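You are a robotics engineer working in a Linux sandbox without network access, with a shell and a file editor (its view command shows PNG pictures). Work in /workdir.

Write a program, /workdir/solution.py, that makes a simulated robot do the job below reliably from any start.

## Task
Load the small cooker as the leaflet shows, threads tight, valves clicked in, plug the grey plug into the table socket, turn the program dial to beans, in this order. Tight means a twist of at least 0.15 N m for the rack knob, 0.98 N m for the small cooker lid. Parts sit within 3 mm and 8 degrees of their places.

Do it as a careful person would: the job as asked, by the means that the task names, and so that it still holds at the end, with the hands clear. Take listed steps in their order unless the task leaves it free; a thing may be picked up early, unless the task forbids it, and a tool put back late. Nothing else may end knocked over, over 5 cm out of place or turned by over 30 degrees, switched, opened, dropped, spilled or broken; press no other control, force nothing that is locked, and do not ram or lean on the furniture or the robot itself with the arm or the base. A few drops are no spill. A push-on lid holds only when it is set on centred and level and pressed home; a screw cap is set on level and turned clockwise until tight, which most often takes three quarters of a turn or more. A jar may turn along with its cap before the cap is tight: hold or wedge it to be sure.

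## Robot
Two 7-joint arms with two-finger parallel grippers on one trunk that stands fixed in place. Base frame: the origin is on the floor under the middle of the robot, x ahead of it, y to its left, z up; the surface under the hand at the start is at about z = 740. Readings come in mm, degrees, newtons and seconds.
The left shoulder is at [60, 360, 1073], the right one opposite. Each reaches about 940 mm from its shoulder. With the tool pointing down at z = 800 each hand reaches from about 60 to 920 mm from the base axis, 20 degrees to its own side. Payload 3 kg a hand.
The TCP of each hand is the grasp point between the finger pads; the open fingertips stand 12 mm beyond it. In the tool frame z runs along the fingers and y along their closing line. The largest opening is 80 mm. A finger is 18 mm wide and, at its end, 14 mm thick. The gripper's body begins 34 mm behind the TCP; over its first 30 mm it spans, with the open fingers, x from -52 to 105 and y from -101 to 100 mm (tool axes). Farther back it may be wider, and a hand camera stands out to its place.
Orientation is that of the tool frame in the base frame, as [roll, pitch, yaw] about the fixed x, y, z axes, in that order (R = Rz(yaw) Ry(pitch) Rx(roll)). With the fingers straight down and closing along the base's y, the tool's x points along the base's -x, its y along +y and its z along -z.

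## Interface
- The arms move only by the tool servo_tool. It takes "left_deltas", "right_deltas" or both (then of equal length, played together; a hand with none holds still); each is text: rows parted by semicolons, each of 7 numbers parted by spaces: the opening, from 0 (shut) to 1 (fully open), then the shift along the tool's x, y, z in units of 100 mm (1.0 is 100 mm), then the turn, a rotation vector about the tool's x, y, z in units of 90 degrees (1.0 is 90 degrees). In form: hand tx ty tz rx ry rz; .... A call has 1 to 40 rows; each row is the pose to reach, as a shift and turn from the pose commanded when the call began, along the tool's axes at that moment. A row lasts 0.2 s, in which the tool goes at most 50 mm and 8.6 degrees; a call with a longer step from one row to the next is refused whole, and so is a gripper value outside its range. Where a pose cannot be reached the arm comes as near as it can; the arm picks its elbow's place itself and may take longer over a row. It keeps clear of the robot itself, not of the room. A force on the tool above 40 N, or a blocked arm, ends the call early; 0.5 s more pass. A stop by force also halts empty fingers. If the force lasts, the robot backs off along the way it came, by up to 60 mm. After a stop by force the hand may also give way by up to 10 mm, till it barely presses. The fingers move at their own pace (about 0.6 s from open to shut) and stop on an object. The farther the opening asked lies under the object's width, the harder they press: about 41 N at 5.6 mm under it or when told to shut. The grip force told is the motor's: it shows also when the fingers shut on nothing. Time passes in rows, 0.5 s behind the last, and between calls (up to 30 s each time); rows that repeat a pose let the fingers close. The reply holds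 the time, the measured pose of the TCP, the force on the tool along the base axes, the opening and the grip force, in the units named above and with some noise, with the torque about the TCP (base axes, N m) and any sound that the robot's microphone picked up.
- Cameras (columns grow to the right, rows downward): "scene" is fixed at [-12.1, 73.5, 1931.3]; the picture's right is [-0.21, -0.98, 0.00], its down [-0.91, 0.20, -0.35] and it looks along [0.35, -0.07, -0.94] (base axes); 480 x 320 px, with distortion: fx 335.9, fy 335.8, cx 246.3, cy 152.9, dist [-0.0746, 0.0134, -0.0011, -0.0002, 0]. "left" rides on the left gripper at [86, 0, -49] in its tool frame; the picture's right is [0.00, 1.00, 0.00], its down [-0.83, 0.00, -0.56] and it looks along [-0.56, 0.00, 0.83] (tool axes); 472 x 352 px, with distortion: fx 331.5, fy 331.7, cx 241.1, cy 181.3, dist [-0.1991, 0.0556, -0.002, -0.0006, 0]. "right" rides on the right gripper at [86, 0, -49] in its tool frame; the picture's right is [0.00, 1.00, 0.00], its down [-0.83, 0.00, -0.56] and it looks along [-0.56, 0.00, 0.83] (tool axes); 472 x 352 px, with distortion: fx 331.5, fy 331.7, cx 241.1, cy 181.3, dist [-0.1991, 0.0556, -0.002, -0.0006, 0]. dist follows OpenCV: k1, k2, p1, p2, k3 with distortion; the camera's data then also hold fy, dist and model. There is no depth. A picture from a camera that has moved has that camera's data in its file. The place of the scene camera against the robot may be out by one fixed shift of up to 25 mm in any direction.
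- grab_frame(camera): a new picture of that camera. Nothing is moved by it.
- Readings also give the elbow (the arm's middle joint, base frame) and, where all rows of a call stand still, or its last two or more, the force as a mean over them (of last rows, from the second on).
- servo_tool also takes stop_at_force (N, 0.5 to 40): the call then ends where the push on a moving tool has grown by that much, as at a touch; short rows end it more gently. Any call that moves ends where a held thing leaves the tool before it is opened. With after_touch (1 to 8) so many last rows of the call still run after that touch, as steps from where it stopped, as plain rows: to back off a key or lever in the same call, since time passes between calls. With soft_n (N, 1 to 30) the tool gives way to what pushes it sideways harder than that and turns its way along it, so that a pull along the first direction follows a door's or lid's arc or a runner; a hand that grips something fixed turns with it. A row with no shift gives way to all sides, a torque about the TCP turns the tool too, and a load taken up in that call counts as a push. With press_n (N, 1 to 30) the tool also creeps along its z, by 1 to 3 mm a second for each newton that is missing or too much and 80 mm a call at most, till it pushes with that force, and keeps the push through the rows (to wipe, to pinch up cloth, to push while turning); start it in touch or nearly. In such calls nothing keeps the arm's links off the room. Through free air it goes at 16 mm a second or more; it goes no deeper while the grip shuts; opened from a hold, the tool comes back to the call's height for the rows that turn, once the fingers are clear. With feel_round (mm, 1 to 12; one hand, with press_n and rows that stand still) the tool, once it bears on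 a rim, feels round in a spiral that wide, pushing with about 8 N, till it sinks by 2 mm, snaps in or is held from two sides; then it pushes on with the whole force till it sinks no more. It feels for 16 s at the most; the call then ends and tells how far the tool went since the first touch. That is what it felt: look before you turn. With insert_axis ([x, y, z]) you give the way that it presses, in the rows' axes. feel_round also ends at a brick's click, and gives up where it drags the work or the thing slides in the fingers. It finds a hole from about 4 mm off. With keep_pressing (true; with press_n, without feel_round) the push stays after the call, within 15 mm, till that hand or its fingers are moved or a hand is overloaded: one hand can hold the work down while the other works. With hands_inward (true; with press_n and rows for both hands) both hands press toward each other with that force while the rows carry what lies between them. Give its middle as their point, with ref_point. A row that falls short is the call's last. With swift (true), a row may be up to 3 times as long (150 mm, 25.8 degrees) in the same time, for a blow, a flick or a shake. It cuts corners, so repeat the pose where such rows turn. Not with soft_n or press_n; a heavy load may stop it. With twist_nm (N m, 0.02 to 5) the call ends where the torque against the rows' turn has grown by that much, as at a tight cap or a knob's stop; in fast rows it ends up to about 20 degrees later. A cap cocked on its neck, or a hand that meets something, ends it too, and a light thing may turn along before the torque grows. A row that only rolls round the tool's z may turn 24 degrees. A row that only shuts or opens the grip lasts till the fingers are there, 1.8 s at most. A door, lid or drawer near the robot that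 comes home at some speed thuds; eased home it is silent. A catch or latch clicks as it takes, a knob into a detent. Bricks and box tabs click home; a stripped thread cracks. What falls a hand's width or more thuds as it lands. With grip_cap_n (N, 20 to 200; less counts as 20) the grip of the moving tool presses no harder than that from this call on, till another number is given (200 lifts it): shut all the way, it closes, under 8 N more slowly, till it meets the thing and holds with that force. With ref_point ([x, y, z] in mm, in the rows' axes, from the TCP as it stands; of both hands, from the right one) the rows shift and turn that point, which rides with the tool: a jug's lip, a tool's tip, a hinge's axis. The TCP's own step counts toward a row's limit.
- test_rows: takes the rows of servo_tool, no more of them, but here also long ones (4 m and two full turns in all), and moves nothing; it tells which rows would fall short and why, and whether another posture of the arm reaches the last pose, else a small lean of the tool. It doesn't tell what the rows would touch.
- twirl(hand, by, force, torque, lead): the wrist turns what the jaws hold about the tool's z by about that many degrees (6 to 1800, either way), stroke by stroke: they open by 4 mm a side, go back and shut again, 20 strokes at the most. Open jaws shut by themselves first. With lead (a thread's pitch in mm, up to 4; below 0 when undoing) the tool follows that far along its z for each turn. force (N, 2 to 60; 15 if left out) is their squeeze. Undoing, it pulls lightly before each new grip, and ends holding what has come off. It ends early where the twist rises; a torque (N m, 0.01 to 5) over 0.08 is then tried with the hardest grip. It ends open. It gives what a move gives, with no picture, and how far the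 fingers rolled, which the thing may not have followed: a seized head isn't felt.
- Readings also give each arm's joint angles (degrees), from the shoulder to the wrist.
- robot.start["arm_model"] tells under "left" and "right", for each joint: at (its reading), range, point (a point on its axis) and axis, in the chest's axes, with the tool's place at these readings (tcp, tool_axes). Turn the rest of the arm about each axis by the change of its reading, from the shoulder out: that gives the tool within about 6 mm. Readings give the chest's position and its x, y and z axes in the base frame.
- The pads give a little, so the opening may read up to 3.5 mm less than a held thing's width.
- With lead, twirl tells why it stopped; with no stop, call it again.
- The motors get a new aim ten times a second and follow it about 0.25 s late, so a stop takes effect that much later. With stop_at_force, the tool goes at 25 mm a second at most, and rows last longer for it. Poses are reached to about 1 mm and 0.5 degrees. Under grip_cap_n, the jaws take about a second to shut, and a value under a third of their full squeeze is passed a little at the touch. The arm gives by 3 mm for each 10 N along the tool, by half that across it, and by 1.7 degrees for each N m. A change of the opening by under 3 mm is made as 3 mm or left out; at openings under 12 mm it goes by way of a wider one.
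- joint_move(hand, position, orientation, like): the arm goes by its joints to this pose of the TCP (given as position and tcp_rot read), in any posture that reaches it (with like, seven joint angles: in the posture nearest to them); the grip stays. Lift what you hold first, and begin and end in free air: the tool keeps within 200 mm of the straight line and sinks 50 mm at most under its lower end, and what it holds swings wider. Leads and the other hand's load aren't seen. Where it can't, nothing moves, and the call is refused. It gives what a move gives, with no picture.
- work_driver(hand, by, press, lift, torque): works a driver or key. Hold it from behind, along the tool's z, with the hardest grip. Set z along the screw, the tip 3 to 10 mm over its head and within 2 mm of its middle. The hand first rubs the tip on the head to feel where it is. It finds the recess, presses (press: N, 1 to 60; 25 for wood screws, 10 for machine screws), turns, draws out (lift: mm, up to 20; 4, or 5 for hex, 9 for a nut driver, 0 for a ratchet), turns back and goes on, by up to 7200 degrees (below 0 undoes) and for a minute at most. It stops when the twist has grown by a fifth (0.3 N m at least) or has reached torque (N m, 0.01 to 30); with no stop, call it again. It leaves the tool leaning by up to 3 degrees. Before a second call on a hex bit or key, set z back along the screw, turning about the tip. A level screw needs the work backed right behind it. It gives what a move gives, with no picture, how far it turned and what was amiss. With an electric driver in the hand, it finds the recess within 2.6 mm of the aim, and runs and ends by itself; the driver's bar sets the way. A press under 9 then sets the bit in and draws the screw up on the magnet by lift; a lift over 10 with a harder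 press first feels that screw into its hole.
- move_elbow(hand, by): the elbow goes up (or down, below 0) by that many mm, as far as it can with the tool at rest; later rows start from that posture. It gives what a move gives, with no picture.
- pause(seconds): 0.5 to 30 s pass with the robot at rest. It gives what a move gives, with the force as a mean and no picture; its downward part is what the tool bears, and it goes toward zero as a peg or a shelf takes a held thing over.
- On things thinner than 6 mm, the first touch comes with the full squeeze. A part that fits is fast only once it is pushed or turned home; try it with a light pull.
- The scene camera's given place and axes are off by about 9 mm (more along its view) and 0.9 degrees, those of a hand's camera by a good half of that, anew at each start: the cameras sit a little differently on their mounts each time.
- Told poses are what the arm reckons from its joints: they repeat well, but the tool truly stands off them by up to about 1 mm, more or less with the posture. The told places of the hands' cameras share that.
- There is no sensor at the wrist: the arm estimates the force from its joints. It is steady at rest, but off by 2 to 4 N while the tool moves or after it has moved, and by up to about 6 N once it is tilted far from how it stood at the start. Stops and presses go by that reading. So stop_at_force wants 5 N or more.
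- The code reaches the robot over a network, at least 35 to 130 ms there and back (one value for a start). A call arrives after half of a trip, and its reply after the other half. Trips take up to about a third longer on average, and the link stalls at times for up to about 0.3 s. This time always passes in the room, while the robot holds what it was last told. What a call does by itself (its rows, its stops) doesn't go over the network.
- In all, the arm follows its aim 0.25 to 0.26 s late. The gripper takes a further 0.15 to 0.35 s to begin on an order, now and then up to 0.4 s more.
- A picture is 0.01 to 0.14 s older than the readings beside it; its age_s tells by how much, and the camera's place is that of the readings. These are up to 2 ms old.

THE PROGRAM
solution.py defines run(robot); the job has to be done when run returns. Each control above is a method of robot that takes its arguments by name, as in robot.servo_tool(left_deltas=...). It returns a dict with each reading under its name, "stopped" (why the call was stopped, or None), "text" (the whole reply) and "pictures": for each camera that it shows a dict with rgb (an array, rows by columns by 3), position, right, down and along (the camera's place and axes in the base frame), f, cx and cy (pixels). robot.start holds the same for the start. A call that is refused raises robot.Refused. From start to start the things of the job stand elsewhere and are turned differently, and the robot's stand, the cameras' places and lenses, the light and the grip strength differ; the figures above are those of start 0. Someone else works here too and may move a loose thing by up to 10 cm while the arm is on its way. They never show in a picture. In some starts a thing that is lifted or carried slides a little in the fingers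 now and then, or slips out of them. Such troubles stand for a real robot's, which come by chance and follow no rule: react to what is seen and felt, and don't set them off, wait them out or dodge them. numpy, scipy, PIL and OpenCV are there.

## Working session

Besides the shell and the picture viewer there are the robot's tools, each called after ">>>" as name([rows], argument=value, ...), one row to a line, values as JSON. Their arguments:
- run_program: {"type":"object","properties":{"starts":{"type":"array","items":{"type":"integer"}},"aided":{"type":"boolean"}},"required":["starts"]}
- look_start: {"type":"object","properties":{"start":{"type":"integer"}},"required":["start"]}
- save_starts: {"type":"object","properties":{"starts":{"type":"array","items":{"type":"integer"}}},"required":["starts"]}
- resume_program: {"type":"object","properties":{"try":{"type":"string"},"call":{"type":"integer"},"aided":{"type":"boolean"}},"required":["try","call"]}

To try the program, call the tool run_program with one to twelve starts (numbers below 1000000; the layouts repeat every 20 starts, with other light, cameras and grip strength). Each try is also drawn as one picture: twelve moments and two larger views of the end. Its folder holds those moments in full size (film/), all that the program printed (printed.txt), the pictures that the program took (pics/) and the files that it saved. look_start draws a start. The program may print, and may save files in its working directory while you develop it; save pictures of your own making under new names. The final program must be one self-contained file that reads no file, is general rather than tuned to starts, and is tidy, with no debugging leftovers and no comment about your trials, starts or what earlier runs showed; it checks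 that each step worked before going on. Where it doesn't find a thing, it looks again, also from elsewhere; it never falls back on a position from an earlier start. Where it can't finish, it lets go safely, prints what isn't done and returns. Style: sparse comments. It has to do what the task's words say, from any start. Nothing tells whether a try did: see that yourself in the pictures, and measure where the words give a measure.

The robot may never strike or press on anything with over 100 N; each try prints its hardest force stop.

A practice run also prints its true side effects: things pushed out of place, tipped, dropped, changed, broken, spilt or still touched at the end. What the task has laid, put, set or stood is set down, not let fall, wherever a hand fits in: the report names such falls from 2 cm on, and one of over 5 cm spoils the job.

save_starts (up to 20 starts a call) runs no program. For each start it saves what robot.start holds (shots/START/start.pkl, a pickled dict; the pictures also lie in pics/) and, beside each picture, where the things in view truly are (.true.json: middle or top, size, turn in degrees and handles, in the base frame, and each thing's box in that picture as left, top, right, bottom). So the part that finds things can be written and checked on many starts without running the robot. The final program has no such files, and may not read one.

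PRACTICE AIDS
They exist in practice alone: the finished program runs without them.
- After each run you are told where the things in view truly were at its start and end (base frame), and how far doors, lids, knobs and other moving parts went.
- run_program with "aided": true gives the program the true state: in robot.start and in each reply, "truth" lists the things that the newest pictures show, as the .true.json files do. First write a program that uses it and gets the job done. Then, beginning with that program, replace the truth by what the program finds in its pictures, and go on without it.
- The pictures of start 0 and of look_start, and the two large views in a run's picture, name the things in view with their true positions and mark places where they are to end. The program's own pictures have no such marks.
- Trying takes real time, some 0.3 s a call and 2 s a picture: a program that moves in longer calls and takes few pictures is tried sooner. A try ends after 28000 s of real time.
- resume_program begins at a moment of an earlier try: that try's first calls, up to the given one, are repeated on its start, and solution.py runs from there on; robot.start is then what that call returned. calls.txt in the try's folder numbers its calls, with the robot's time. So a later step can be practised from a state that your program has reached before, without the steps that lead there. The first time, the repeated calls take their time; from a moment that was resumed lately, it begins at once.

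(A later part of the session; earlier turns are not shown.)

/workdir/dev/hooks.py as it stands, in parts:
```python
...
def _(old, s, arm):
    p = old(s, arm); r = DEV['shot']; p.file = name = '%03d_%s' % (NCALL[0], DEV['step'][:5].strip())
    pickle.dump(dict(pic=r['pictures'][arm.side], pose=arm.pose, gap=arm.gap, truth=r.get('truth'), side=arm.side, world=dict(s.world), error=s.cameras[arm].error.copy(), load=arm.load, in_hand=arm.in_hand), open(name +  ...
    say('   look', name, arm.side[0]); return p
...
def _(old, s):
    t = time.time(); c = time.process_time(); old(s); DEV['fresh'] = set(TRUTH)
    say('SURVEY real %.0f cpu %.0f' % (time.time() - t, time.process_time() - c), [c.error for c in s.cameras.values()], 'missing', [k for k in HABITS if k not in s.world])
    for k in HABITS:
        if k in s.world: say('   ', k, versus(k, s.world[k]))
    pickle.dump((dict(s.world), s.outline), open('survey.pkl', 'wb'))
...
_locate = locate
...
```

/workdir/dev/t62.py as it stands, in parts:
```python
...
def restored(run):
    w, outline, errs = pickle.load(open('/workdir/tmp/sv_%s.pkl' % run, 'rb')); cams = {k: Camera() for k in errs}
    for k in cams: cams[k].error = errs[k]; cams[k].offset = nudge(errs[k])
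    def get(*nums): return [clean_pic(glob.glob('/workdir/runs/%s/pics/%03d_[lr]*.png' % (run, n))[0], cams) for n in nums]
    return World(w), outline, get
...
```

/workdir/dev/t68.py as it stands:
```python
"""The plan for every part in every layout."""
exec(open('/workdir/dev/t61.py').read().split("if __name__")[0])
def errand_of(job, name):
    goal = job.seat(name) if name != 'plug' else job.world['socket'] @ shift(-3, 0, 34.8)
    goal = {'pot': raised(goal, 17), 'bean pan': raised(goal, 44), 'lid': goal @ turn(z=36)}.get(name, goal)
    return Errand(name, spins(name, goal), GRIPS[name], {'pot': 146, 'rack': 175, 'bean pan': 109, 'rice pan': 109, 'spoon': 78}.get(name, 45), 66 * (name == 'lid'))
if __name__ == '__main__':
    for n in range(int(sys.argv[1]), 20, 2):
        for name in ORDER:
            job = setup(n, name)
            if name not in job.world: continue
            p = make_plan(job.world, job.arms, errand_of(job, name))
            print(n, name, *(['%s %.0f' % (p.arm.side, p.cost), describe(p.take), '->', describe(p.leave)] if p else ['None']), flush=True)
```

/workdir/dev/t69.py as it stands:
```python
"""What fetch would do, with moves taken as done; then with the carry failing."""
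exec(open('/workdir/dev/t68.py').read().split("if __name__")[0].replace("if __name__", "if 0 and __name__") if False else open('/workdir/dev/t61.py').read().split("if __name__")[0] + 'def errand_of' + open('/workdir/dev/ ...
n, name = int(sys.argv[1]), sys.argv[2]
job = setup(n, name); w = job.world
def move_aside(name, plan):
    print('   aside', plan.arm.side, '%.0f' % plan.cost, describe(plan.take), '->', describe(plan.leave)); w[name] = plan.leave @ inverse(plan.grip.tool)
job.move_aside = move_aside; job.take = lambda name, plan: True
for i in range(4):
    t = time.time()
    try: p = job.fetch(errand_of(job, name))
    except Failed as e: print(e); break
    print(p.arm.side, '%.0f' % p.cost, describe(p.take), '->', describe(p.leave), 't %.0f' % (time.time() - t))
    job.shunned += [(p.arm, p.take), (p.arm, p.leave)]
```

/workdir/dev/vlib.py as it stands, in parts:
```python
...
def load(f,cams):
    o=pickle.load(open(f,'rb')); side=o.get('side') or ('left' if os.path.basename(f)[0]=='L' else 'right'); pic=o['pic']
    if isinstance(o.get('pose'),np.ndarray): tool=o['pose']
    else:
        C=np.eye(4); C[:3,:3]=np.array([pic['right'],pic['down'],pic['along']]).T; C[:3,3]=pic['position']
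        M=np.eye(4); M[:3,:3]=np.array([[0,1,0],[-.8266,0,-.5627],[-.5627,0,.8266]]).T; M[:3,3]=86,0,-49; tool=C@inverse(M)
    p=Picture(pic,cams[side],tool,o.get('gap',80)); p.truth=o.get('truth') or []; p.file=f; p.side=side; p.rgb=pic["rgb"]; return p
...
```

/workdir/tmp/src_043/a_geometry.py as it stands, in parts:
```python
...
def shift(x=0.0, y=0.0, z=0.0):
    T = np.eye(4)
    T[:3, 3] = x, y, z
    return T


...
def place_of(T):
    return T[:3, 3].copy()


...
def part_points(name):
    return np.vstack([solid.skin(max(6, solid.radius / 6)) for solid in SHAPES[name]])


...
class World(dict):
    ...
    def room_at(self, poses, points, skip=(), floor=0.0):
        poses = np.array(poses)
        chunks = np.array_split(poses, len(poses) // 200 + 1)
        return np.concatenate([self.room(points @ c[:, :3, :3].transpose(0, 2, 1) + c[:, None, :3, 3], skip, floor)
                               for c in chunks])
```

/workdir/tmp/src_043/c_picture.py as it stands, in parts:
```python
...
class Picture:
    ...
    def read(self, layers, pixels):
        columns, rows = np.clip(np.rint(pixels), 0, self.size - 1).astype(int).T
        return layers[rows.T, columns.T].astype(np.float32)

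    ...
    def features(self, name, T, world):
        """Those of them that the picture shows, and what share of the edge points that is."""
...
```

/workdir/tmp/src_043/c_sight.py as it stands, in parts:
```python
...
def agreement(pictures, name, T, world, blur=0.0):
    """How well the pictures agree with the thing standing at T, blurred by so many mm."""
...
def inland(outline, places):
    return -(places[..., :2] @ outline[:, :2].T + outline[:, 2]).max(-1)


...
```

View /workdir/runs/043_start1237/film.png

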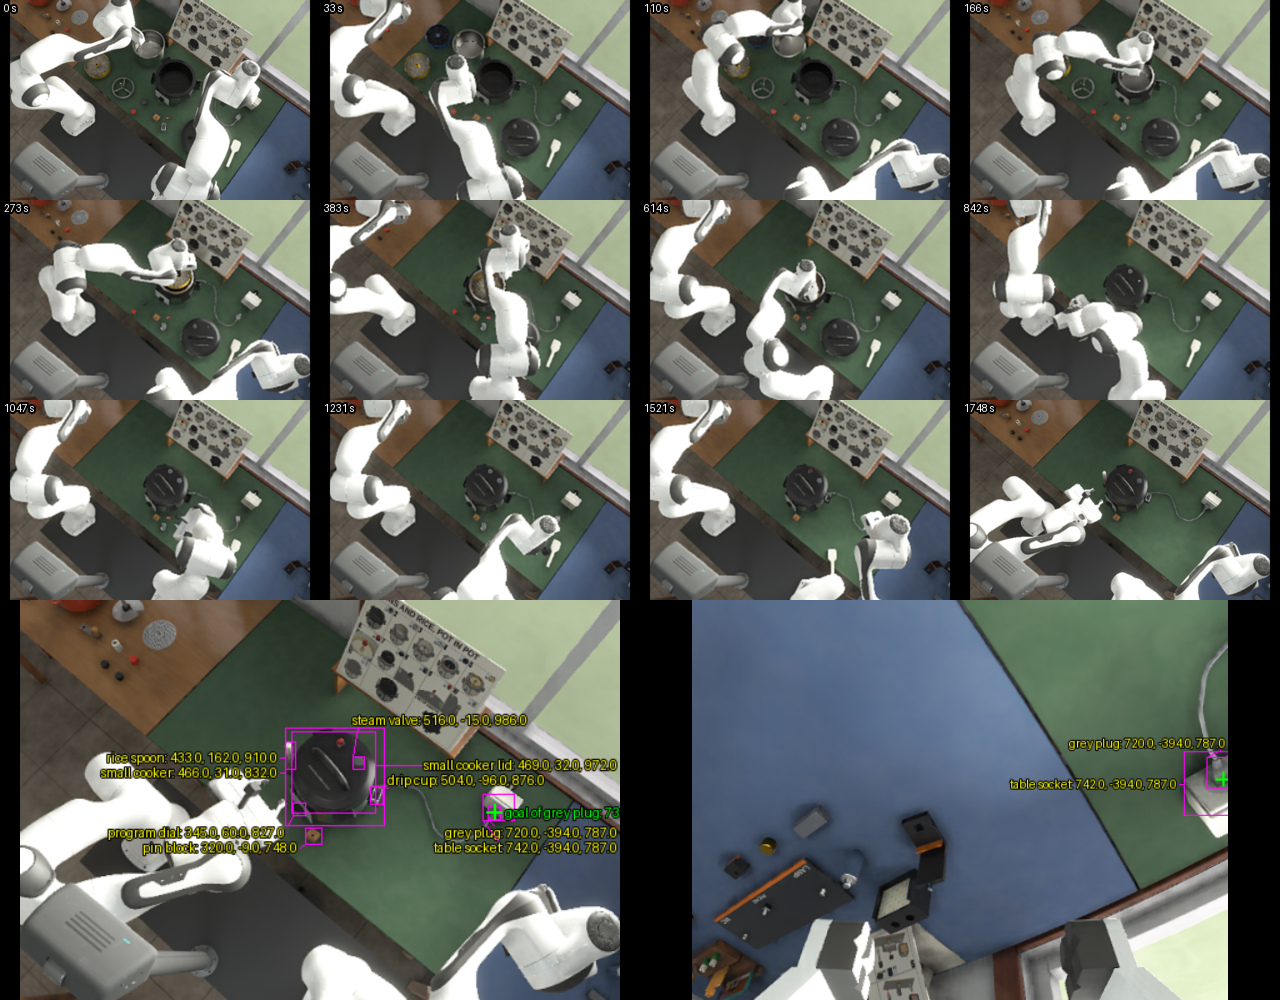

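```bash
cd /workdir; cut -c1-420 runs/044_start1236/log.txt; echo; for r in 042_start1240 042_start1223 042_start1225 042_start1260; do awk '/^STEP knob/,/twirl/' runs/$r/log.txt | grep -E "stop_at_force': 6|feel_round|twirl" | cut -c1-330 | tail -3; done
```

```text
start [ 588.5 -123.3  938.3] [179.7   0.  135. ] 28.7 [ 0.5 -0.3 -0.8]
    knob {'centre': [589.0, -123.0, 929.0], 'tilt': 0, 'yaw': -41.0, 'foot_top_z': [917.0, 940.0]}
    rack {'centre': [590.0, -122.0, 859.0], 'tilt': 0, 'yaw': 34.0, 'foot_top_z': [803.0, 915.0]}
    rice pan {'centre': [591.0, -122.0, 882.0], 'tilt': 0, 'yaw': 12.0, 'foot_top_z': [861.0, 903.0]}
    pot {'centre': [590.0, -124.0, 870.0], 'tilt': 0, 'yaw': -100.0, 'foot_top_z': [800.0, 940.0]}
    cooker {'centre': [588.0, -126.0, 832.0], 'tilt': 0, 'yaw': -90.0, 'foot_top_z': [740.0, 925.0]}
#2 t297 servo_ l {'stop_at_force': 6} p[589.2, -123.0, 935.0] r[179.7, 0.0, 135.0] F[0.3, -0.1, 0.0] M[0.1, -0.08, -0.1] gap 28.7 q[36, 38, 8, 84, -6, 58, 1] stopped in row 3 (left hand): the force on the tool changed by as much as was asked; the commanded pose now lies on the row's line, as far along as the tool got
    knob {'centre': [589.0, -123.0, 925.0], 'tilt': 0, 'yaw': -41.0, 'foot_top_z': [914.0, 936.0]}
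    rack {'centre': [590.0, -122.0, 859.0], 'tilt': 0, 'yaw': 34.0, 'foot_top_z': [803.0, 915.0]}
    rice pan {'centre': [591.0, -122.0, 882.0], 'tilt': 0, 'yaw': 12.0, 'foot_top_z': [861.0, 903.0]}
    pot {'centre': [590.0, -124.0, 870.0], 'tilt': 0, 'yaw': -100.0, 'foot_top_z': [800.0, 940.0]}
    cooker {'centre': [588.0, -126.0, 832.0], 'tilt': 0, 'yaw': -90.0, 'foot_top_z': [740.0, 925.0]}
#4 t314 servo_ l {'press_n': 10, 'feel_round': 3} p[589.5, -123.9, 929.8] r[179.2, 0.0, 135.1] F[7.2, -0.8, 8.3] M[0.42, -0.17, -0.22] gap 28.7 q[36, 38, 8, 84, -7, 58, 1] the left tool went since the first touch: [-0.1, -1.0, -4.5]
    knob {'centre': [590.0, -124.0, 920.0], 'tilt': 0, 'yaw': -41.0, 'foot_top_z': [909.0, 931.0]}
    rack {'centre': [590.0, -124.0, 859.0], 'tilt': 1, 'yaw': 34.0, 'foot_top_z': [803.0, 916.0]}
    rice pan {'centre': [590.0, -124.0, 882.0], 'tilt': 1, 'yaw': 12.0, 'foot_top_z': [860.0, 904.0]}
    pot {'centre': [591.0, -124.0, 870.0], 'tilt': 0, 'yaw': -98.0, 'foot_top_z': [800.0, 940.0]}
    cooker {'centre': [588.0, -126.0, 832.0], 'tilt': 0, 'yaw': -90.0, 'foot_top_z': [740.0, 925.0]}
#6 t315 servo_ l {'stop_at_force': 6} p[590.3, -123.4, 929.4] r[179.6, 0.1, 135.5] F[1.5, -1.4, -0.1] M[0.14, 0.02, -0.08] gap 28.7 q[36, 38, 8, 84, -6, 58, 1] stopped in row 4 (left hand): the force on the tool changed by as much as was asked; the commanded pose now lies on the row's line, as far along as the tool got
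#7 t333 servo_ l {'press_n': 10, 'feel_round': 3} p[591.3, -124.0, 928.7] r[179.6, 0.1, 136.6] F[-1.0, 3.2, 8.9] M[0.34, 0.02, -0.36] gap 28.7 q[36, 39, 8, 83, -6, 58, 2] the left tool went since the first touch: [1.3, -0.7, -0.7]
    knob {'centre': [592.0, -124.0, 920.0], 'tilt': 0, 'yaw': -40.0, 'foot_top_z': [909.0, 931.0]}
    rack {'centre': [592.0, -124.0, 859.0], 'tilt': 0, 'yaw': 35.0, 'foot_top_z': [803.0, 915.0]}
    rice pan {'centre': [592.0, -124.0, 882.0], 'tilt': 0, 'yaw': 13.0, 'foot_top_z': [861.0, 903.0]}
    pot {'centre': [589.0, -126.0, 870.0], 'tilt': 0, 'yaw': -95.0, 'foot_top_z': [800.0, 940.0]}
    cooker {'centre': [588.0, -126.0, 832.0], 'tilt': 0, 'yaw': -90.0, 'foot_top_z': [740.0, 925.0]}
#9 t334 servo_ l {'stop_at_force': 6} p[591.4, -124.1, 928.7] r[179.6, 0.2, 136.2] F[0.5, 0.7, 1.2] M[0.32, -0.14, -0.3] gap 28.7 q[36, 39, 8, 84, -6, 58, 2] stopped in row 4 (left hand): the force on the tool changed by as much as was asked; the commanded pose now lies on the row's line, as far along as the tool got

#174 t314 servo_ l {'stop_at_force': 6} p[489.7, 27.7, 930.5] r[179.9, 0.1, 105.4] F[0.1, -1.1, 1.6] M[0.08, 0.04, 0.11] gap 29.0 q[12, 12, 26, 128, -8, 42, -32] stopped in row 4 (left hand): the force on the tool changed by as much as was asked; the commanded pose now lies on the row's line, as far along as the tool got
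#175 t331 servo_ l {'press_n': 10, 'feel_round': 3} p[487.0, 23.4, 925.4] r[-180.0, -0.1, 104.2] F[6.4, -4.1, 5.5] M[0.33, -0.09, -0.02] gap 29.0 q[12, 12, 26, 128, -8, 42, -32] the left tool went since the first touch: [-2.8, -4.1, -4.8]
#176 t351 twirl l {'by': 360, 'force': 20, 'torque': 0.25, 'lead': 1} p[485.6, 24.7, 924.8] r[-179.8, 0.3, -74.4] F[-0.6, -1.0, 1.0] M[0.2, -0.18, -0.1] gap 45.2 q[-14, 18, 53, 128, -22, 44, -201] fingers rolled: 360.0 | strokes: 3
#161 t301 servo_ l {'stop_at_force': 6} p[489.2, -125.8, 929.9] r[-179.9, 0.1, 14.8] F[1.0, 0.6, 0.9] M[0.39, -0.34, -0.3] gap 29.2 q[41, 26, 8, 104, -5, 50, -114] stopped in row 4 (left hand): the force on the tool changed by as much as was asked; the commanded pose now lies on the row's line, as far along as the tool got
#162 t318 servo_ l {'press_n': 10, 'feel_round': 3} p[487.9, -122.9, 925.5] r[179.7, 0.0, 14.0] F[3.2, -2.4, 7.9] M[0.46, -0.05, -0.01] gap 29.2 q[39, 26, 10, 105, -6, 49, -114] the left tool went since the first touch: [-1.4, 2.2, 0.0]
#163 t348 twirl l {'by': 360, 'force': 20, 'torque': 0.25, 'lead': 1} p[488.0, -122.8, 925.3] r[-179.7, -0.4, 14.9] F[0.2, 0.5, -0.2] M[0.14, -0.2, -0.07] gap 45.6 q[26, 28, 24, 104, -15, 50, -107] fingers rolled: 360.0 | strokes: 4
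#152 t288 servo_ l {'stop_at_force': 6} p[638.6, -22.8, 926.8] r[-179.9, 0.5, 150.1] F[-0.4, -1.1, 1.8] M[0.16, -0.01, 0.25] gap 28.3 q[33, 34, 0, 92, 0, 54, 4] stopped in row 7 (left hand): the force on the tool changed by as much as was asked; the commanded pose now lies on the row's line, as far along as the tool got
#153 t308 twirl l {'by': 360, 'force': 20, 'torque': 0.25, 'lead': 1} p[639.1, -24.0, 926.0] r[179.9, 0.0, -30.4] F[-0.4, -0.2, 1.7] M[-0.08, -0.14, -0.06] gap 44.5 q[6, 40, 34, 90, -25, 58, -163] fingers rolled: 360.0 | strokes: 3
#213 t385 servo_ l {'stop_at_force': 6} p[489.8, 23.6, 931.7] r[180.0, 0.0, 105.4] F[-1.1, 2.5, -0.1] M[-0.22, -0.18, -0.12] gap 28.3 q[-2, 14, 41, 127, -13, 43, -27] stopped in row 4 (left hand): the force on the tool changed by as much as was asked; the commanded pose now lies on the row's line, as far along as the tool got
#214 t402 servo_ l {'press_n': 10, 'feel_round': 3} p[487.4, 22.4, 926.7] r[-179.7, -0.1, 106.9] F[-2.6, -1.7, 8.8] M[-0.14, -0.19, -0.05] gap 28.3 q[-1, 14, 40, 127, -13, 43, -26] the left tool went since the first touch: [-2.7, -1.4, -4.7]
#215 t422 twirl l {'by': 360, 'force': 20, 'torque': 0.25, 'lead': 1} p[486.8, 23.4, 926.1] r[179.7, 0.2, -74.3] F[-0.5, 1.7, 1.5] M[-0.4, 0.09, 0.0] gap 44.5 q[-25, 25, 64, 126, -31, 47, -195] fingers rolled: 360.0 | strokes: 3
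```

```bash
cd /workdir; export OMP_NUM_THREADS=1 OPENBLAS_NUM_THREADS=1; ls runs/043_start1235/pics/*.png | xargs -n1 basename | sed 's/.png//' | head -45 | tr '\n' ' '; cat dev/lastpics.py dev/t60.py dev/t62.py; sed -n '/^def table_outline/,/^def /p;/^def inland/,/^def /p;/^def table_grid/,/^def /p;/^def locate/,/^def /p;/^def candidates/,/^def /p' src/c_sight.py; python dev/lastpics.py 043_start1235 60 125
```

```text
000_left 000_right 000_scene 006_left 009_left 013_left 017_left 023_right 026_right 030_right 034_right 038_right 041_right 045_right 054_left 057_left 061_left 065_left 083_right 091_left 094_left 099_left 102_left 106_left 109_left 112_left 119_right 122_right 126_right 130_right 133_right 137_right 144_left 147_left 153_right 156_right 163_left 166_left 174_right 177_right 180_right 184_right 187_right 191_right 198_left import sys, glob, cv2, numpy as np
run=sys.argv[1]; a,b=int(sys.argv[2]),int(sys.argv[3])
fs=[f for f in sorted(glob.glob('/workdir/runs/'+run+'/pics/*_[lr]*.png'),key=lambda f:int(f.split('/')[-1].split('_')[0])) if a<=int(f.split('/')[-1].split('_')[0])<=b]
L=[]
for f in fs[:12]:
    im=cv2.imread(f)[::-1,::-1]; im=np.ascontiguousarray((255*(im/255.)**.75).astype(np.uint8)); cv2.putText(im,f.split('/')[-1][:-4],(3,14),0,.5,(0,255,255),1); L.append(im)
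n=3 if len(L)<10 else 4
while len(L)%n: L.append(L[0]*0)
cv2.imwrite(sys.argv[4] if len(sys.argv)>4 else '/workdir/tmp/m.png',np.vstack([np.hstack(L[i:i+n]) for i in range(0,len(L),n)]))
"""Replays the survey of a clean run from its saved pictures."""
exec(open('/workdir/dev/vlib.py').read())
DEV["log"] = open("/dev/null", "w")
from PIL import Image
def clean_pic(f, cams):
    pic = json.load(open(f[:-4] + '.json')); pic['rgb'] = np.array(Image.open(f).convert('RGB')); side = f[:-4].split('_')[-1]
    C = np.eye(4); C[:3, :3] = np.array([pic['right'], pic['down'], pic['along']]).T; C[:3, 3] = pic['position']
    p = Picture(pic, cams[side], C @ inverse(MOUNT), 80); p.rgb = pic['rgb']; p.file = f; p.side = side; return p
def files(run):
    return [f for f in sorted(glob.glob('/workdir/runs/%s/pics/*_[lr]*.png' % run), key=lambda f: int(f.split('/')[-1].split('_')[0])) if '/000_' not in f]
def clean_survey(run):
    cams = {'left': Camera(), 'right': Camera()}; P = [clean_pic(f, cams) for f in files(run)[:14]]
    s = Sight.__new__(Sight); s.world = w = World(robot=np.eye(4)); s.cameras = cams
    cooker = locate(P[:8], 'cooker', w, table_outline(P[:8]))[1]
    s.place_cooker(calibrate(P, cooker)); s.outline = table_outline(P); s.find(P, 'leaflet', place_of(w['cooker'] @ shift(220)))
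    found = ['cooker'] + [name for name in list(HABITS)[2:] if s.find(P, name)]
    unknowns = [Unknown(name, w[name], SETTLED) for name in found]
    adjust(list(itertools.product(P, unknowns)), w, (3, 2), list(cams.values()))
    w.update({u.name: u.pose for u in unknowns}); s.place_cooker(w['cooker'])
    pickle.dump((dict(w), s.outline, {k: c.error for k, c in cams.items()}), open('/workdir/tmp/sv_%s.pkl' % run, 'wb'))
    return cams, w
if __name__ == '__main__':
    for run in sys.argv[1:]:
        cams, w = clean_survey(run); print(run, place_of(w['cooker']), [c.error for c in cams.values()], list(w))
__name__='x'; exec(open('/workdir/dev/t60.py').read())
def restored(run):
    w, outline, errs = pickle.load(open('/workdir/tmp/sv_%s.pkl' % run, 'rb')); cams = {k: Camera() for k in errs}
    for k in cams: cams[k].error = errs[k]; cams[k].offset = nudge(errs[k])
    def get(*nums): return [clean_pic(glob.glob('/workdir/runs/%s/pics/%03d_[lr]*.png' % (run, n))[0], cams) for n in nums]
    return World(w), outline, get
def loaded(w, upto):
    for k in list(GRIPS)[:list(GRIPS).index(upto)]: w[k] = w['lid' if 'valve' in k else 'cooker'] @ SEATS[k]
    w.pop(upto, None)
def table_grid(pitch, near=None):
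    low, high = (vec(100, -900), vec(1200, 900)) if near is None else (near[:2] - 135, near[:2] + 135)
    x, y = np.meshgrid(*(np.arange(a, b, pitch) for a, b in zip(low, high)))
    return np.dstack([x, y, np.full(x.shape, TABLE)])


def table_outline(pictures):
def table_outline(pictures):
    """The straight edges round the green top, as rows of an outward normal and an offset."""
    grid, green = table_grid(8), 0
    for picture in pictures:
        pixels, inside = picture.project(grid)
        green = np.maximum(green, picture.read(picture.paints[..., -1], pixels) * inside)
    green = cv2.morphologyEx((green > .6).astype(np.uint8), cv2.MORPH_OPEN, np.ones((5, 5)))
    count, labels = cv2.connectedComponents(green)
    if count < 2:
        raise Failed('the table was not found')
    return ConvexHull(grid[labels == np.bincount(labels[green > 0]).argmax()][:, :2]).equations


def distinct(rated, count, spacing):
def inland(outline, places):
    return -(places[..., :2] @ outline[:, :2].T + outline[:, 2]).max(-1)


def locate(pictures, name, world, outline, near=None, height=0.0, fallen=()):
def locate(pictures, name, world, outline, near=None, height=0.0, fallen=()):
    """The rate and pose of the best match for the thing on the table, or so high over it."""
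    world, habit = world.without(name), HABITS[name]
    places = table_grid(habit.pitch, near)
    places = places[(inland(outline, places) > (8 if fallen else -10)) | bridging(name, places)] + UP * height
    rated = [pair for picture in pictures
             for pair in distinct(scan(picture, name, places, [*habit.rests, *fallen], world), 6 if fallen else 3, 10)
             if not fallen or picture.features(name, pair[1], world)[2] > .55]
    rated = [(agreement(pictures, name, T, world, habit.pitch), T) for _, T in distinct(rated, 12, 6)]
    best = 0, None
    for _, T in distinct(rated, 2 if habit.spins else 4, 10):
        T = fitted(pictures, name, T, world, (8, 4))
        if habit.spins:
            T = respun(pictures, name, T, world)
        T = fitted(pictures, name, T, world, (4, 2))
        rate = agreement(pictures, name, T, world)
        if rate > best[0] and world.room_at([T], part_points(name), floor=1000)[0] > (-40 if name == 'leaflet' else -5):
            best = rate, T
    return best


def snapped(picture, name, T, world, span, freedom=FLAT):
```

View /workdir/tmp/m.png

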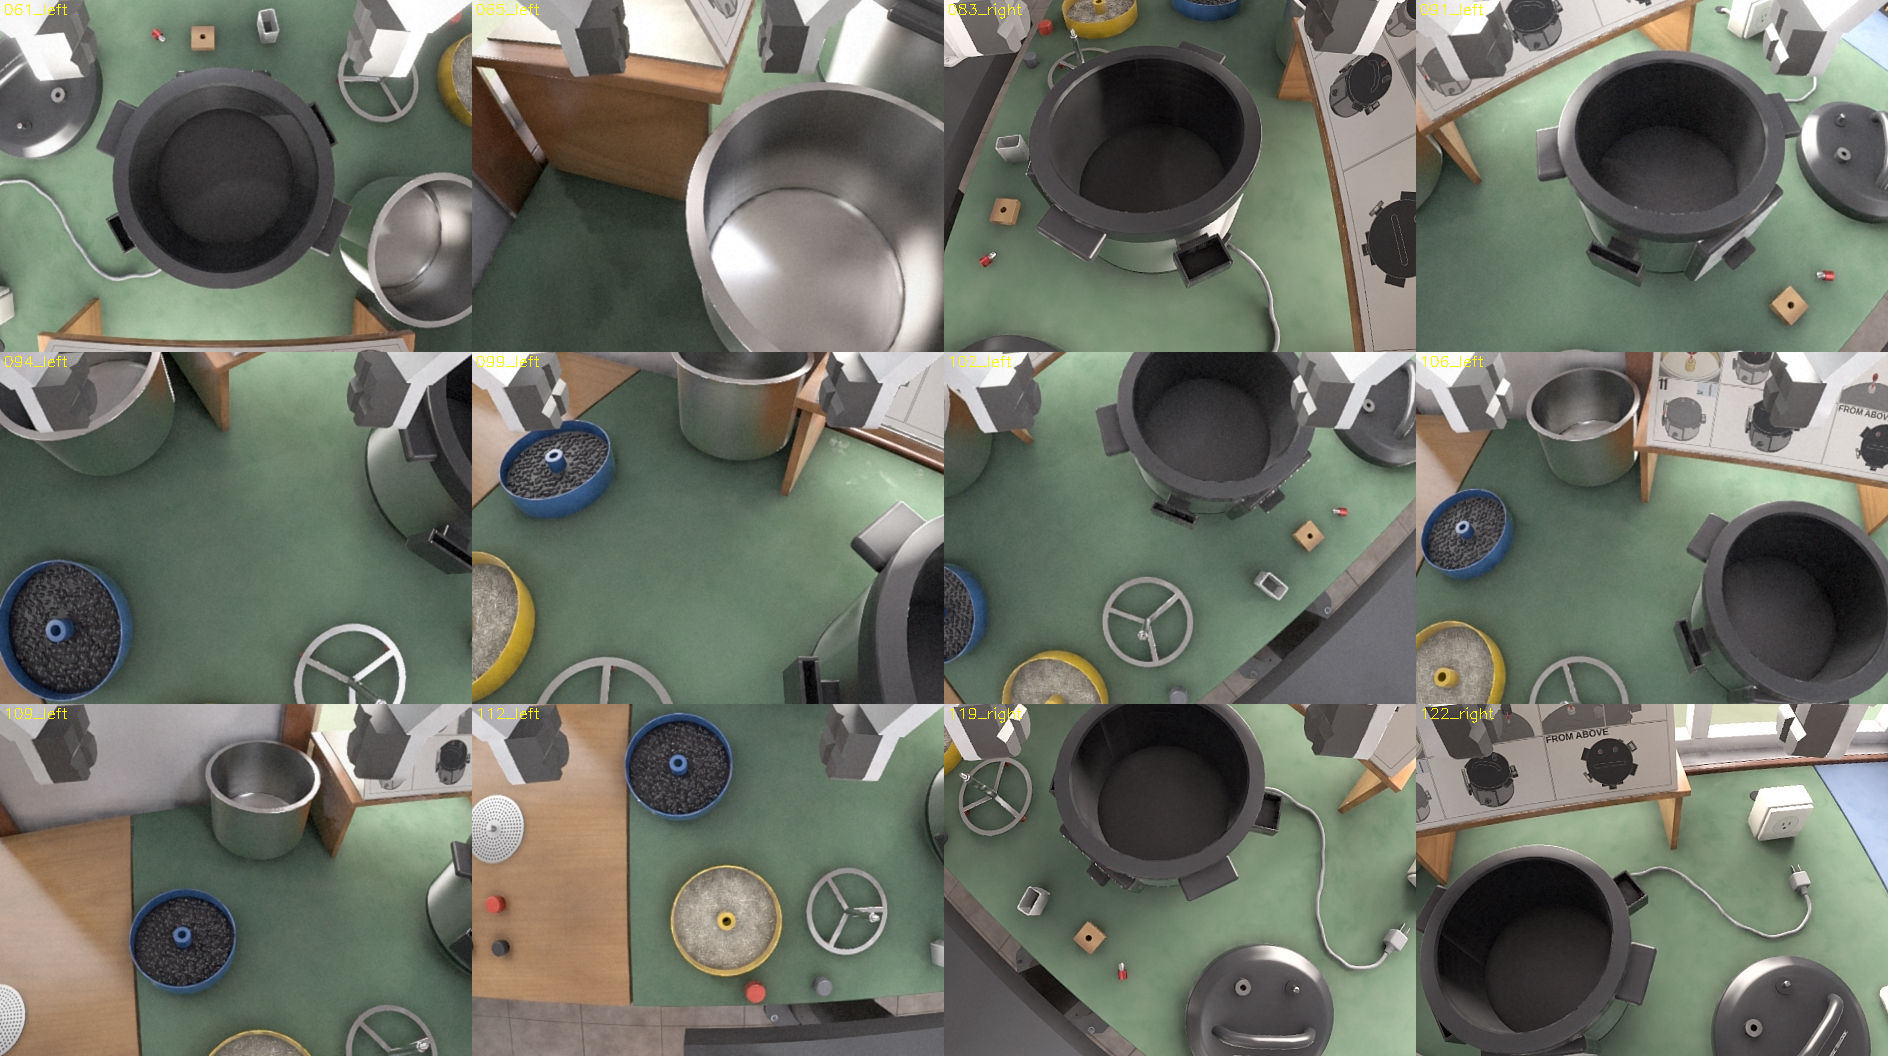

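```bash
cd /workdir; export OMP_NUM_THREADS=1 OPENBLAS_NUM_THREADS=1; python dev/t60.py 043_start1235 & python dev/t60.py 043_start1236; wait; cat > dev/t70.py <<'EOF'
exec(open('/workdir/dev/t62.py').read())
w, outline, get = restored('043_start1235'); w.pop('pot'); print(place_of(w['leaflet']), outline.round(2))
T = shift(847, 319, 740)
print('inland', inland(outline, place_of(T)), 'room', w.room_at([T], part_points('pot'), floor=1000))
for nums in [(91, 94), (99, 102, 106, 109)]:
    P = get(*nums); print(nums, [round(p.features('pot', T, w)[2], 2) for p in P], agreement(P, 'pot', T, w), _locate(P, 'pot', w, outline))
EOF
python dev/t70.py; sed -n '/^def bridging/,/^def /p' src/c_sight.py
```

```text
043_start1235 [540.77 -24.09 740.  ] [array([-2.41,  3.31,  2.19, -0.32, -0.03,  0.34]), array([-2.68, -0.27, 12.88, -0.41,  0.38, -0.24])] ['robot', 'cooker', 'dial', 'leaflet', 'pot', 'lid', 'bean pan', 'rice pan', 'rack', 'socket', 'spoon', 'block', 'plug', 'knob', 'drip cup', 'steam valve', 'float valve']
043_start1236 [ 588.2  -124.85  740.  ] [array([-3.83,  1.24,  0.5 , -0.36, -0.3 ,  0.59]), array([-1.4 , -1.2 , -8.49, -0.14,  0.48,  0.27])] ['robot', 'cooker', 'dial', 'leaflet', 'pot', 'lid', 'bean pan', 'rice pan', 'rack', 'socket', 'spoon', 'block', 'plug', 'knob', 'drip cup', 'steam valve', 'float valve']
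[831.41 -26.04 740.  ] [[   -0.      -1.    -620.  ]
 [   -1.       0.     236.  ]
 [    1.      -0.    -924.  ]
 [    0.       1.    -572.  ]
 [    0.71     0.71 -1052.17]]
inland 77.0 room [-14.63]
(91, 94) [np.float64(0.02), np.float64(0.32)] 0.8380808348377323 (np.float64(0.06832106521372583), array([[   1.  ,    0.04,    0.  ,  623.27],
       [  -0.04,    1.  ,    0.  , -254.56],
       [   0.  ,    0.  ,    1.  ,  740.  ],
       [   0.  ,    0.  ,    0.  ,    1.  ]]))
(99, 102, 106, 109) [np.float64(0.59), np.float64(0.06), np.float64(0.89), np.float64(0.9)] 0.8333998005178176 (0, None)
def bridging(name, places):
    """The spoon is long enough to lie across the gap between the table and the robot's foot plate."""
    return (places[..., 0] < 230) & (np.abs(places[..., 1]) < 260) & (name == 'spoon')


def scan(picture, name, places, rests, world):
```

```bash
cd /workdir; export OMP_NUM_THREADS=1 OPENBLAS_NUM_THREADS=1; awk '$1>=330{printf "%s:%s:%s ", $1, $2, substr($4,1,5)}' runs/043_start1232/calls.txt | cut -c1-2500; echo; python - <<'EOF'
import glob, json, numpy as np
for f in sorted(glob.glob('/workdir/runs/043_start1232/pics/*_[lr]*.json'), key=lambda f: int(f.split('/')[-1].split('_')[0]))[-26:]:
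    j = json.load(open(f)); p, a = np.array(j['position']), np.array(j['along'])
    print(f.split('/')[-1][:-5], p.round(), a.round(2), 'looks at', (p + a * (746 - p[2]) / a[2]).round()[:2] if a[2] < -.1 else '')
EOF
python dev/t69.py 12 spoon
```

```text
330:766.2:servo 331:767.2:servo 332:767.4:test_ 333:770.6:servo 334:770.7:grab_ 335:772.2:servo 336:775.4:servo 337:777.0:servo 338:779.0:servo 339:779.2:test_ 340:784.0:servo 341:785.9:servo 342:787.5:servo 343:788.5:servo 344:790.1:servo 345:792.0:servo 346:792.1:grab_ 347:792.7:test_ 348:796.1:servo 349:797.1:servo 350:797.5:test_ 351:804.9:servo 352:805.9:servo 353:806.1:grab_ 354:807.5:servo 355:810.8:servo 356:812.4:servo 357:814.1:servo 358:815.3:servo 359:817.1:servo 360:818.4:servo 361:818.6:test_ 362:825.5:servo 363:825.7:test_ 364:830.9:servo 365:831.0:grab_ 366:831.3:test_ 367:835.9:servo 368:836.9:servo 369:837.1:test_ 370:840.7:servo 371:840.9:grab_ 372:841.3:test_ 373:845.1:servo 374:846.1:servo 375:846.3:test_ 376:849.1:servo 377:850.1:servo 378:850.2:grab_ 379:850.5:test_ 380:854.1:servo 381:854.2:grab_ 382:855.5:test_ 383:857.3:servo 384:857.4:grab_ 385:857.6:test_ 386:860.5:servo 387:860.6:grab_ 388:861.6:test_ 389:864.4:servo 390:864.8:test_ 391:872.4:servo 392:873.4:servo 393:873.5:grab_ 394:875.0:servo 395:878.0:servo 396:879.8:servo 397:881.9:servo 398:882.4:test_ 399:882.5:test_ 400:882.6:test_ 401:882.8:test_ 402:882.9:test_ 403:883.0:test_ 404:883.2:test_ 405:883.4:test_ 406:886.8:servo 407:887.8:servo 408:891.1:joint 409:891.2:test_ 410:893.3:servo 411:894.3:servo 412:895.3:servo 413:896.4:servo 414:897.4:servo 415:898.4:servo 416:899.5:servo 417:900.5:servo 418:901.6:servo 419:904.0:servo 420:906.4:servo 421:908.0:servo 422:909.8:servo 423:910.1:test_ 424:913.8:servo 425:913.9:grab_ 426:914.2:test_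 427:920.0:servo 428:922.6:servo 429:929.4:servo 430:931.3:servo 431:931.5:test_ 432:933.8:servo 433:933.9:grab_ 434:934.1:test_ 435:937.8:servo 436:938.8:servo 437:939.0:test_ 438:943.0:servo 439:943.1:grab_ 440:943.4:test_ 441:945.0:servo 442:945.4:test_ 443:948.0:servo 444:950.2:joint 445:950.4:test_ 446:953.4:servo 447:953.5:grab_ 448:954.0:test_ 449:959.9:servo 450:960.0:grab_ 451:961.3:servo 452:964.3:servo 453:965.9:servo 454:967.9:servo 455:968.1:test_ 456:969.6:servo 457:970.8:servo 458:972.2:servo 459:975.8:servo 460:978.0:servo 461:980.5:servo 462:981.9:servo 463:982.0:grab_ 464:982.4:test_ 465:987.5:servo 466:987.7:grab_ 467:990.1:servo 468:992.1:servo 469:994.3:servo 470:998.1:servo 471:1000.2:servo 472:1001.6:servo 473:1003.8:servo 474:1003.9:grab_ 475:1006.7:servo 476:1008.8:servo 477:1011.4:servo 478:1016.0:servo 479:1018.0:servo 480:1019.5:servo 481:1021.7:servo 482:1021.8:grab_ 483:1024.6:servo 484:1026.6:servo 485:10

322_right [464. -62. 927.] [ 0.1  -0.03 -1.  ] looks at [482. -67.]
338_right [ 707. -101. 1044.] [-0.06  0.11 -0.99] looks at [689. -68.]
344_right [ 306. -467.  865.] [ 0.88 -0.09 -0.47] looks at [ 529. -491.]
364_right [ 363. -473.  879.] [ 0.88 -0.09 -0.46] looks at [ 618. -499.]
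367_right [ 680. -185. 1186.] [-0.04  0.5  -0.86] looks at [662.  71.]
372_left [ 487.  172. 1185.] [ 0.4  -0.3  -0.86] looks at [692.  21.]
378_right [ 389. -477.  923.] [ 0.56 -0.05 -0.83] looks at [ 510. -489.]
391_right [ 427. -300.  923.] [ 0.56 -0.   -0.83] looks at [ 547. -301.]
398_left [ 472. -302.  943.] [ 0.02 -0.01 -1.  ] looks at [ 476. -304.]
411_right [ 679. -184. 1186.] [-0.03  0.5  -0.86] looks at [665.  72.]
417_left [ 488.  172. 1186.] [ 0.4  -0.3  -0.86] looks at [692.  19.]
424_right [ 459. -269. 1154.] [ 0.15 -0.09 -0.98] looks at [ 522. -306.]
427_right [ 405. -503. 1086.] [ 0.28  0.5  -0.82] looks at [ 523. -294.]
430_right [ 429. -456.  957.] [ 0.32  0.56 -0.76] looks at [ 519. -303.]
433_right [ 422. -304. 1005.] [ 0.35  0.   -0.94] looks at [ 518. -303.]
439_left [ 470. -301.  944.] [ 0.01 -0.   -1.  ] looks at [ 473. -302.]
472_left [ 694.  251. 1140.] [-0.42 -0.4  -0.82] looks at [492.  61.]
481_left [ 473.   86. 1163.] [ 0.37  0.2  -0.9 ] looks at [645. 180.]
487_right [ 690. -314.  932.] [ 0.64 -0.38 -0.67] looks at [ 869. -419.]
495_right [ 669. -489.  902.] [ 0.74  0.42 -0.53] looks at [ 886. -365.]
498_right [ 732. -396.  905.] [ 0.02 -0.   -1.  ] looks at [ 734. -396.]
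512_right [ 826. -394.  940.] [-0. -0. -1.] looks at [ 825. -394.]
515_right [426.  23. 923.] [ 0.66  0.   -0.76] looks at [579.  23.]
523_right [426.  23. 922.] [ 0.66  0.01 -0.75] looks at [579.  25.]
531_right [427.  24. 923.] [ 0.65 -0.   -0.76] looks at [580.  24.]
540_right [427.  24. 923.] [ 0.65 -0.   -0.76] looks at [580.  23.]
   aside right 4 p[ 472. -482.  754.] tilt 0 to az -6, cam az 174 z-0.0 -> p[ 513. -300.  754.] tilt 0 to az 0, cam az 180 z-0.0
left 14 p[ 500. -300.  756.] tilt 35 to az 0, cam az -0 z0.6 -> p[573. 153. 930.] tilt 55 to az -62, cam az 118 z-0.8 t 2
left 30 p[ 500. -300.  756.] tilt 28 to az 0, cam az 180 z-0.5 -> p[573. 153. 930.] tilt 62 to az -62, cam az -62 z0.9 t 0
   aside right 4 p[ 513. -300.  754.] tilt 0 to az 0, cam az 180 z-0.0 -> p[ 515. -295.  754.] tilt 0 to az -45, cam az 135 z-0.0
right 20 p[ 506. -286.  756.] tilt 35 to az -45, cam az -45 z0.6 -> p[573. 153. 930.] tilt 55 to az -62, cam az 118 z-0.8 t 3
right 57 p[ 506. -286.  756.] tilt 28 to az -45, cam az 135 z-0.5 -> p[573. 153. 930.] tilt 62 to az -62, cam az -62 z0.9 t 8
```

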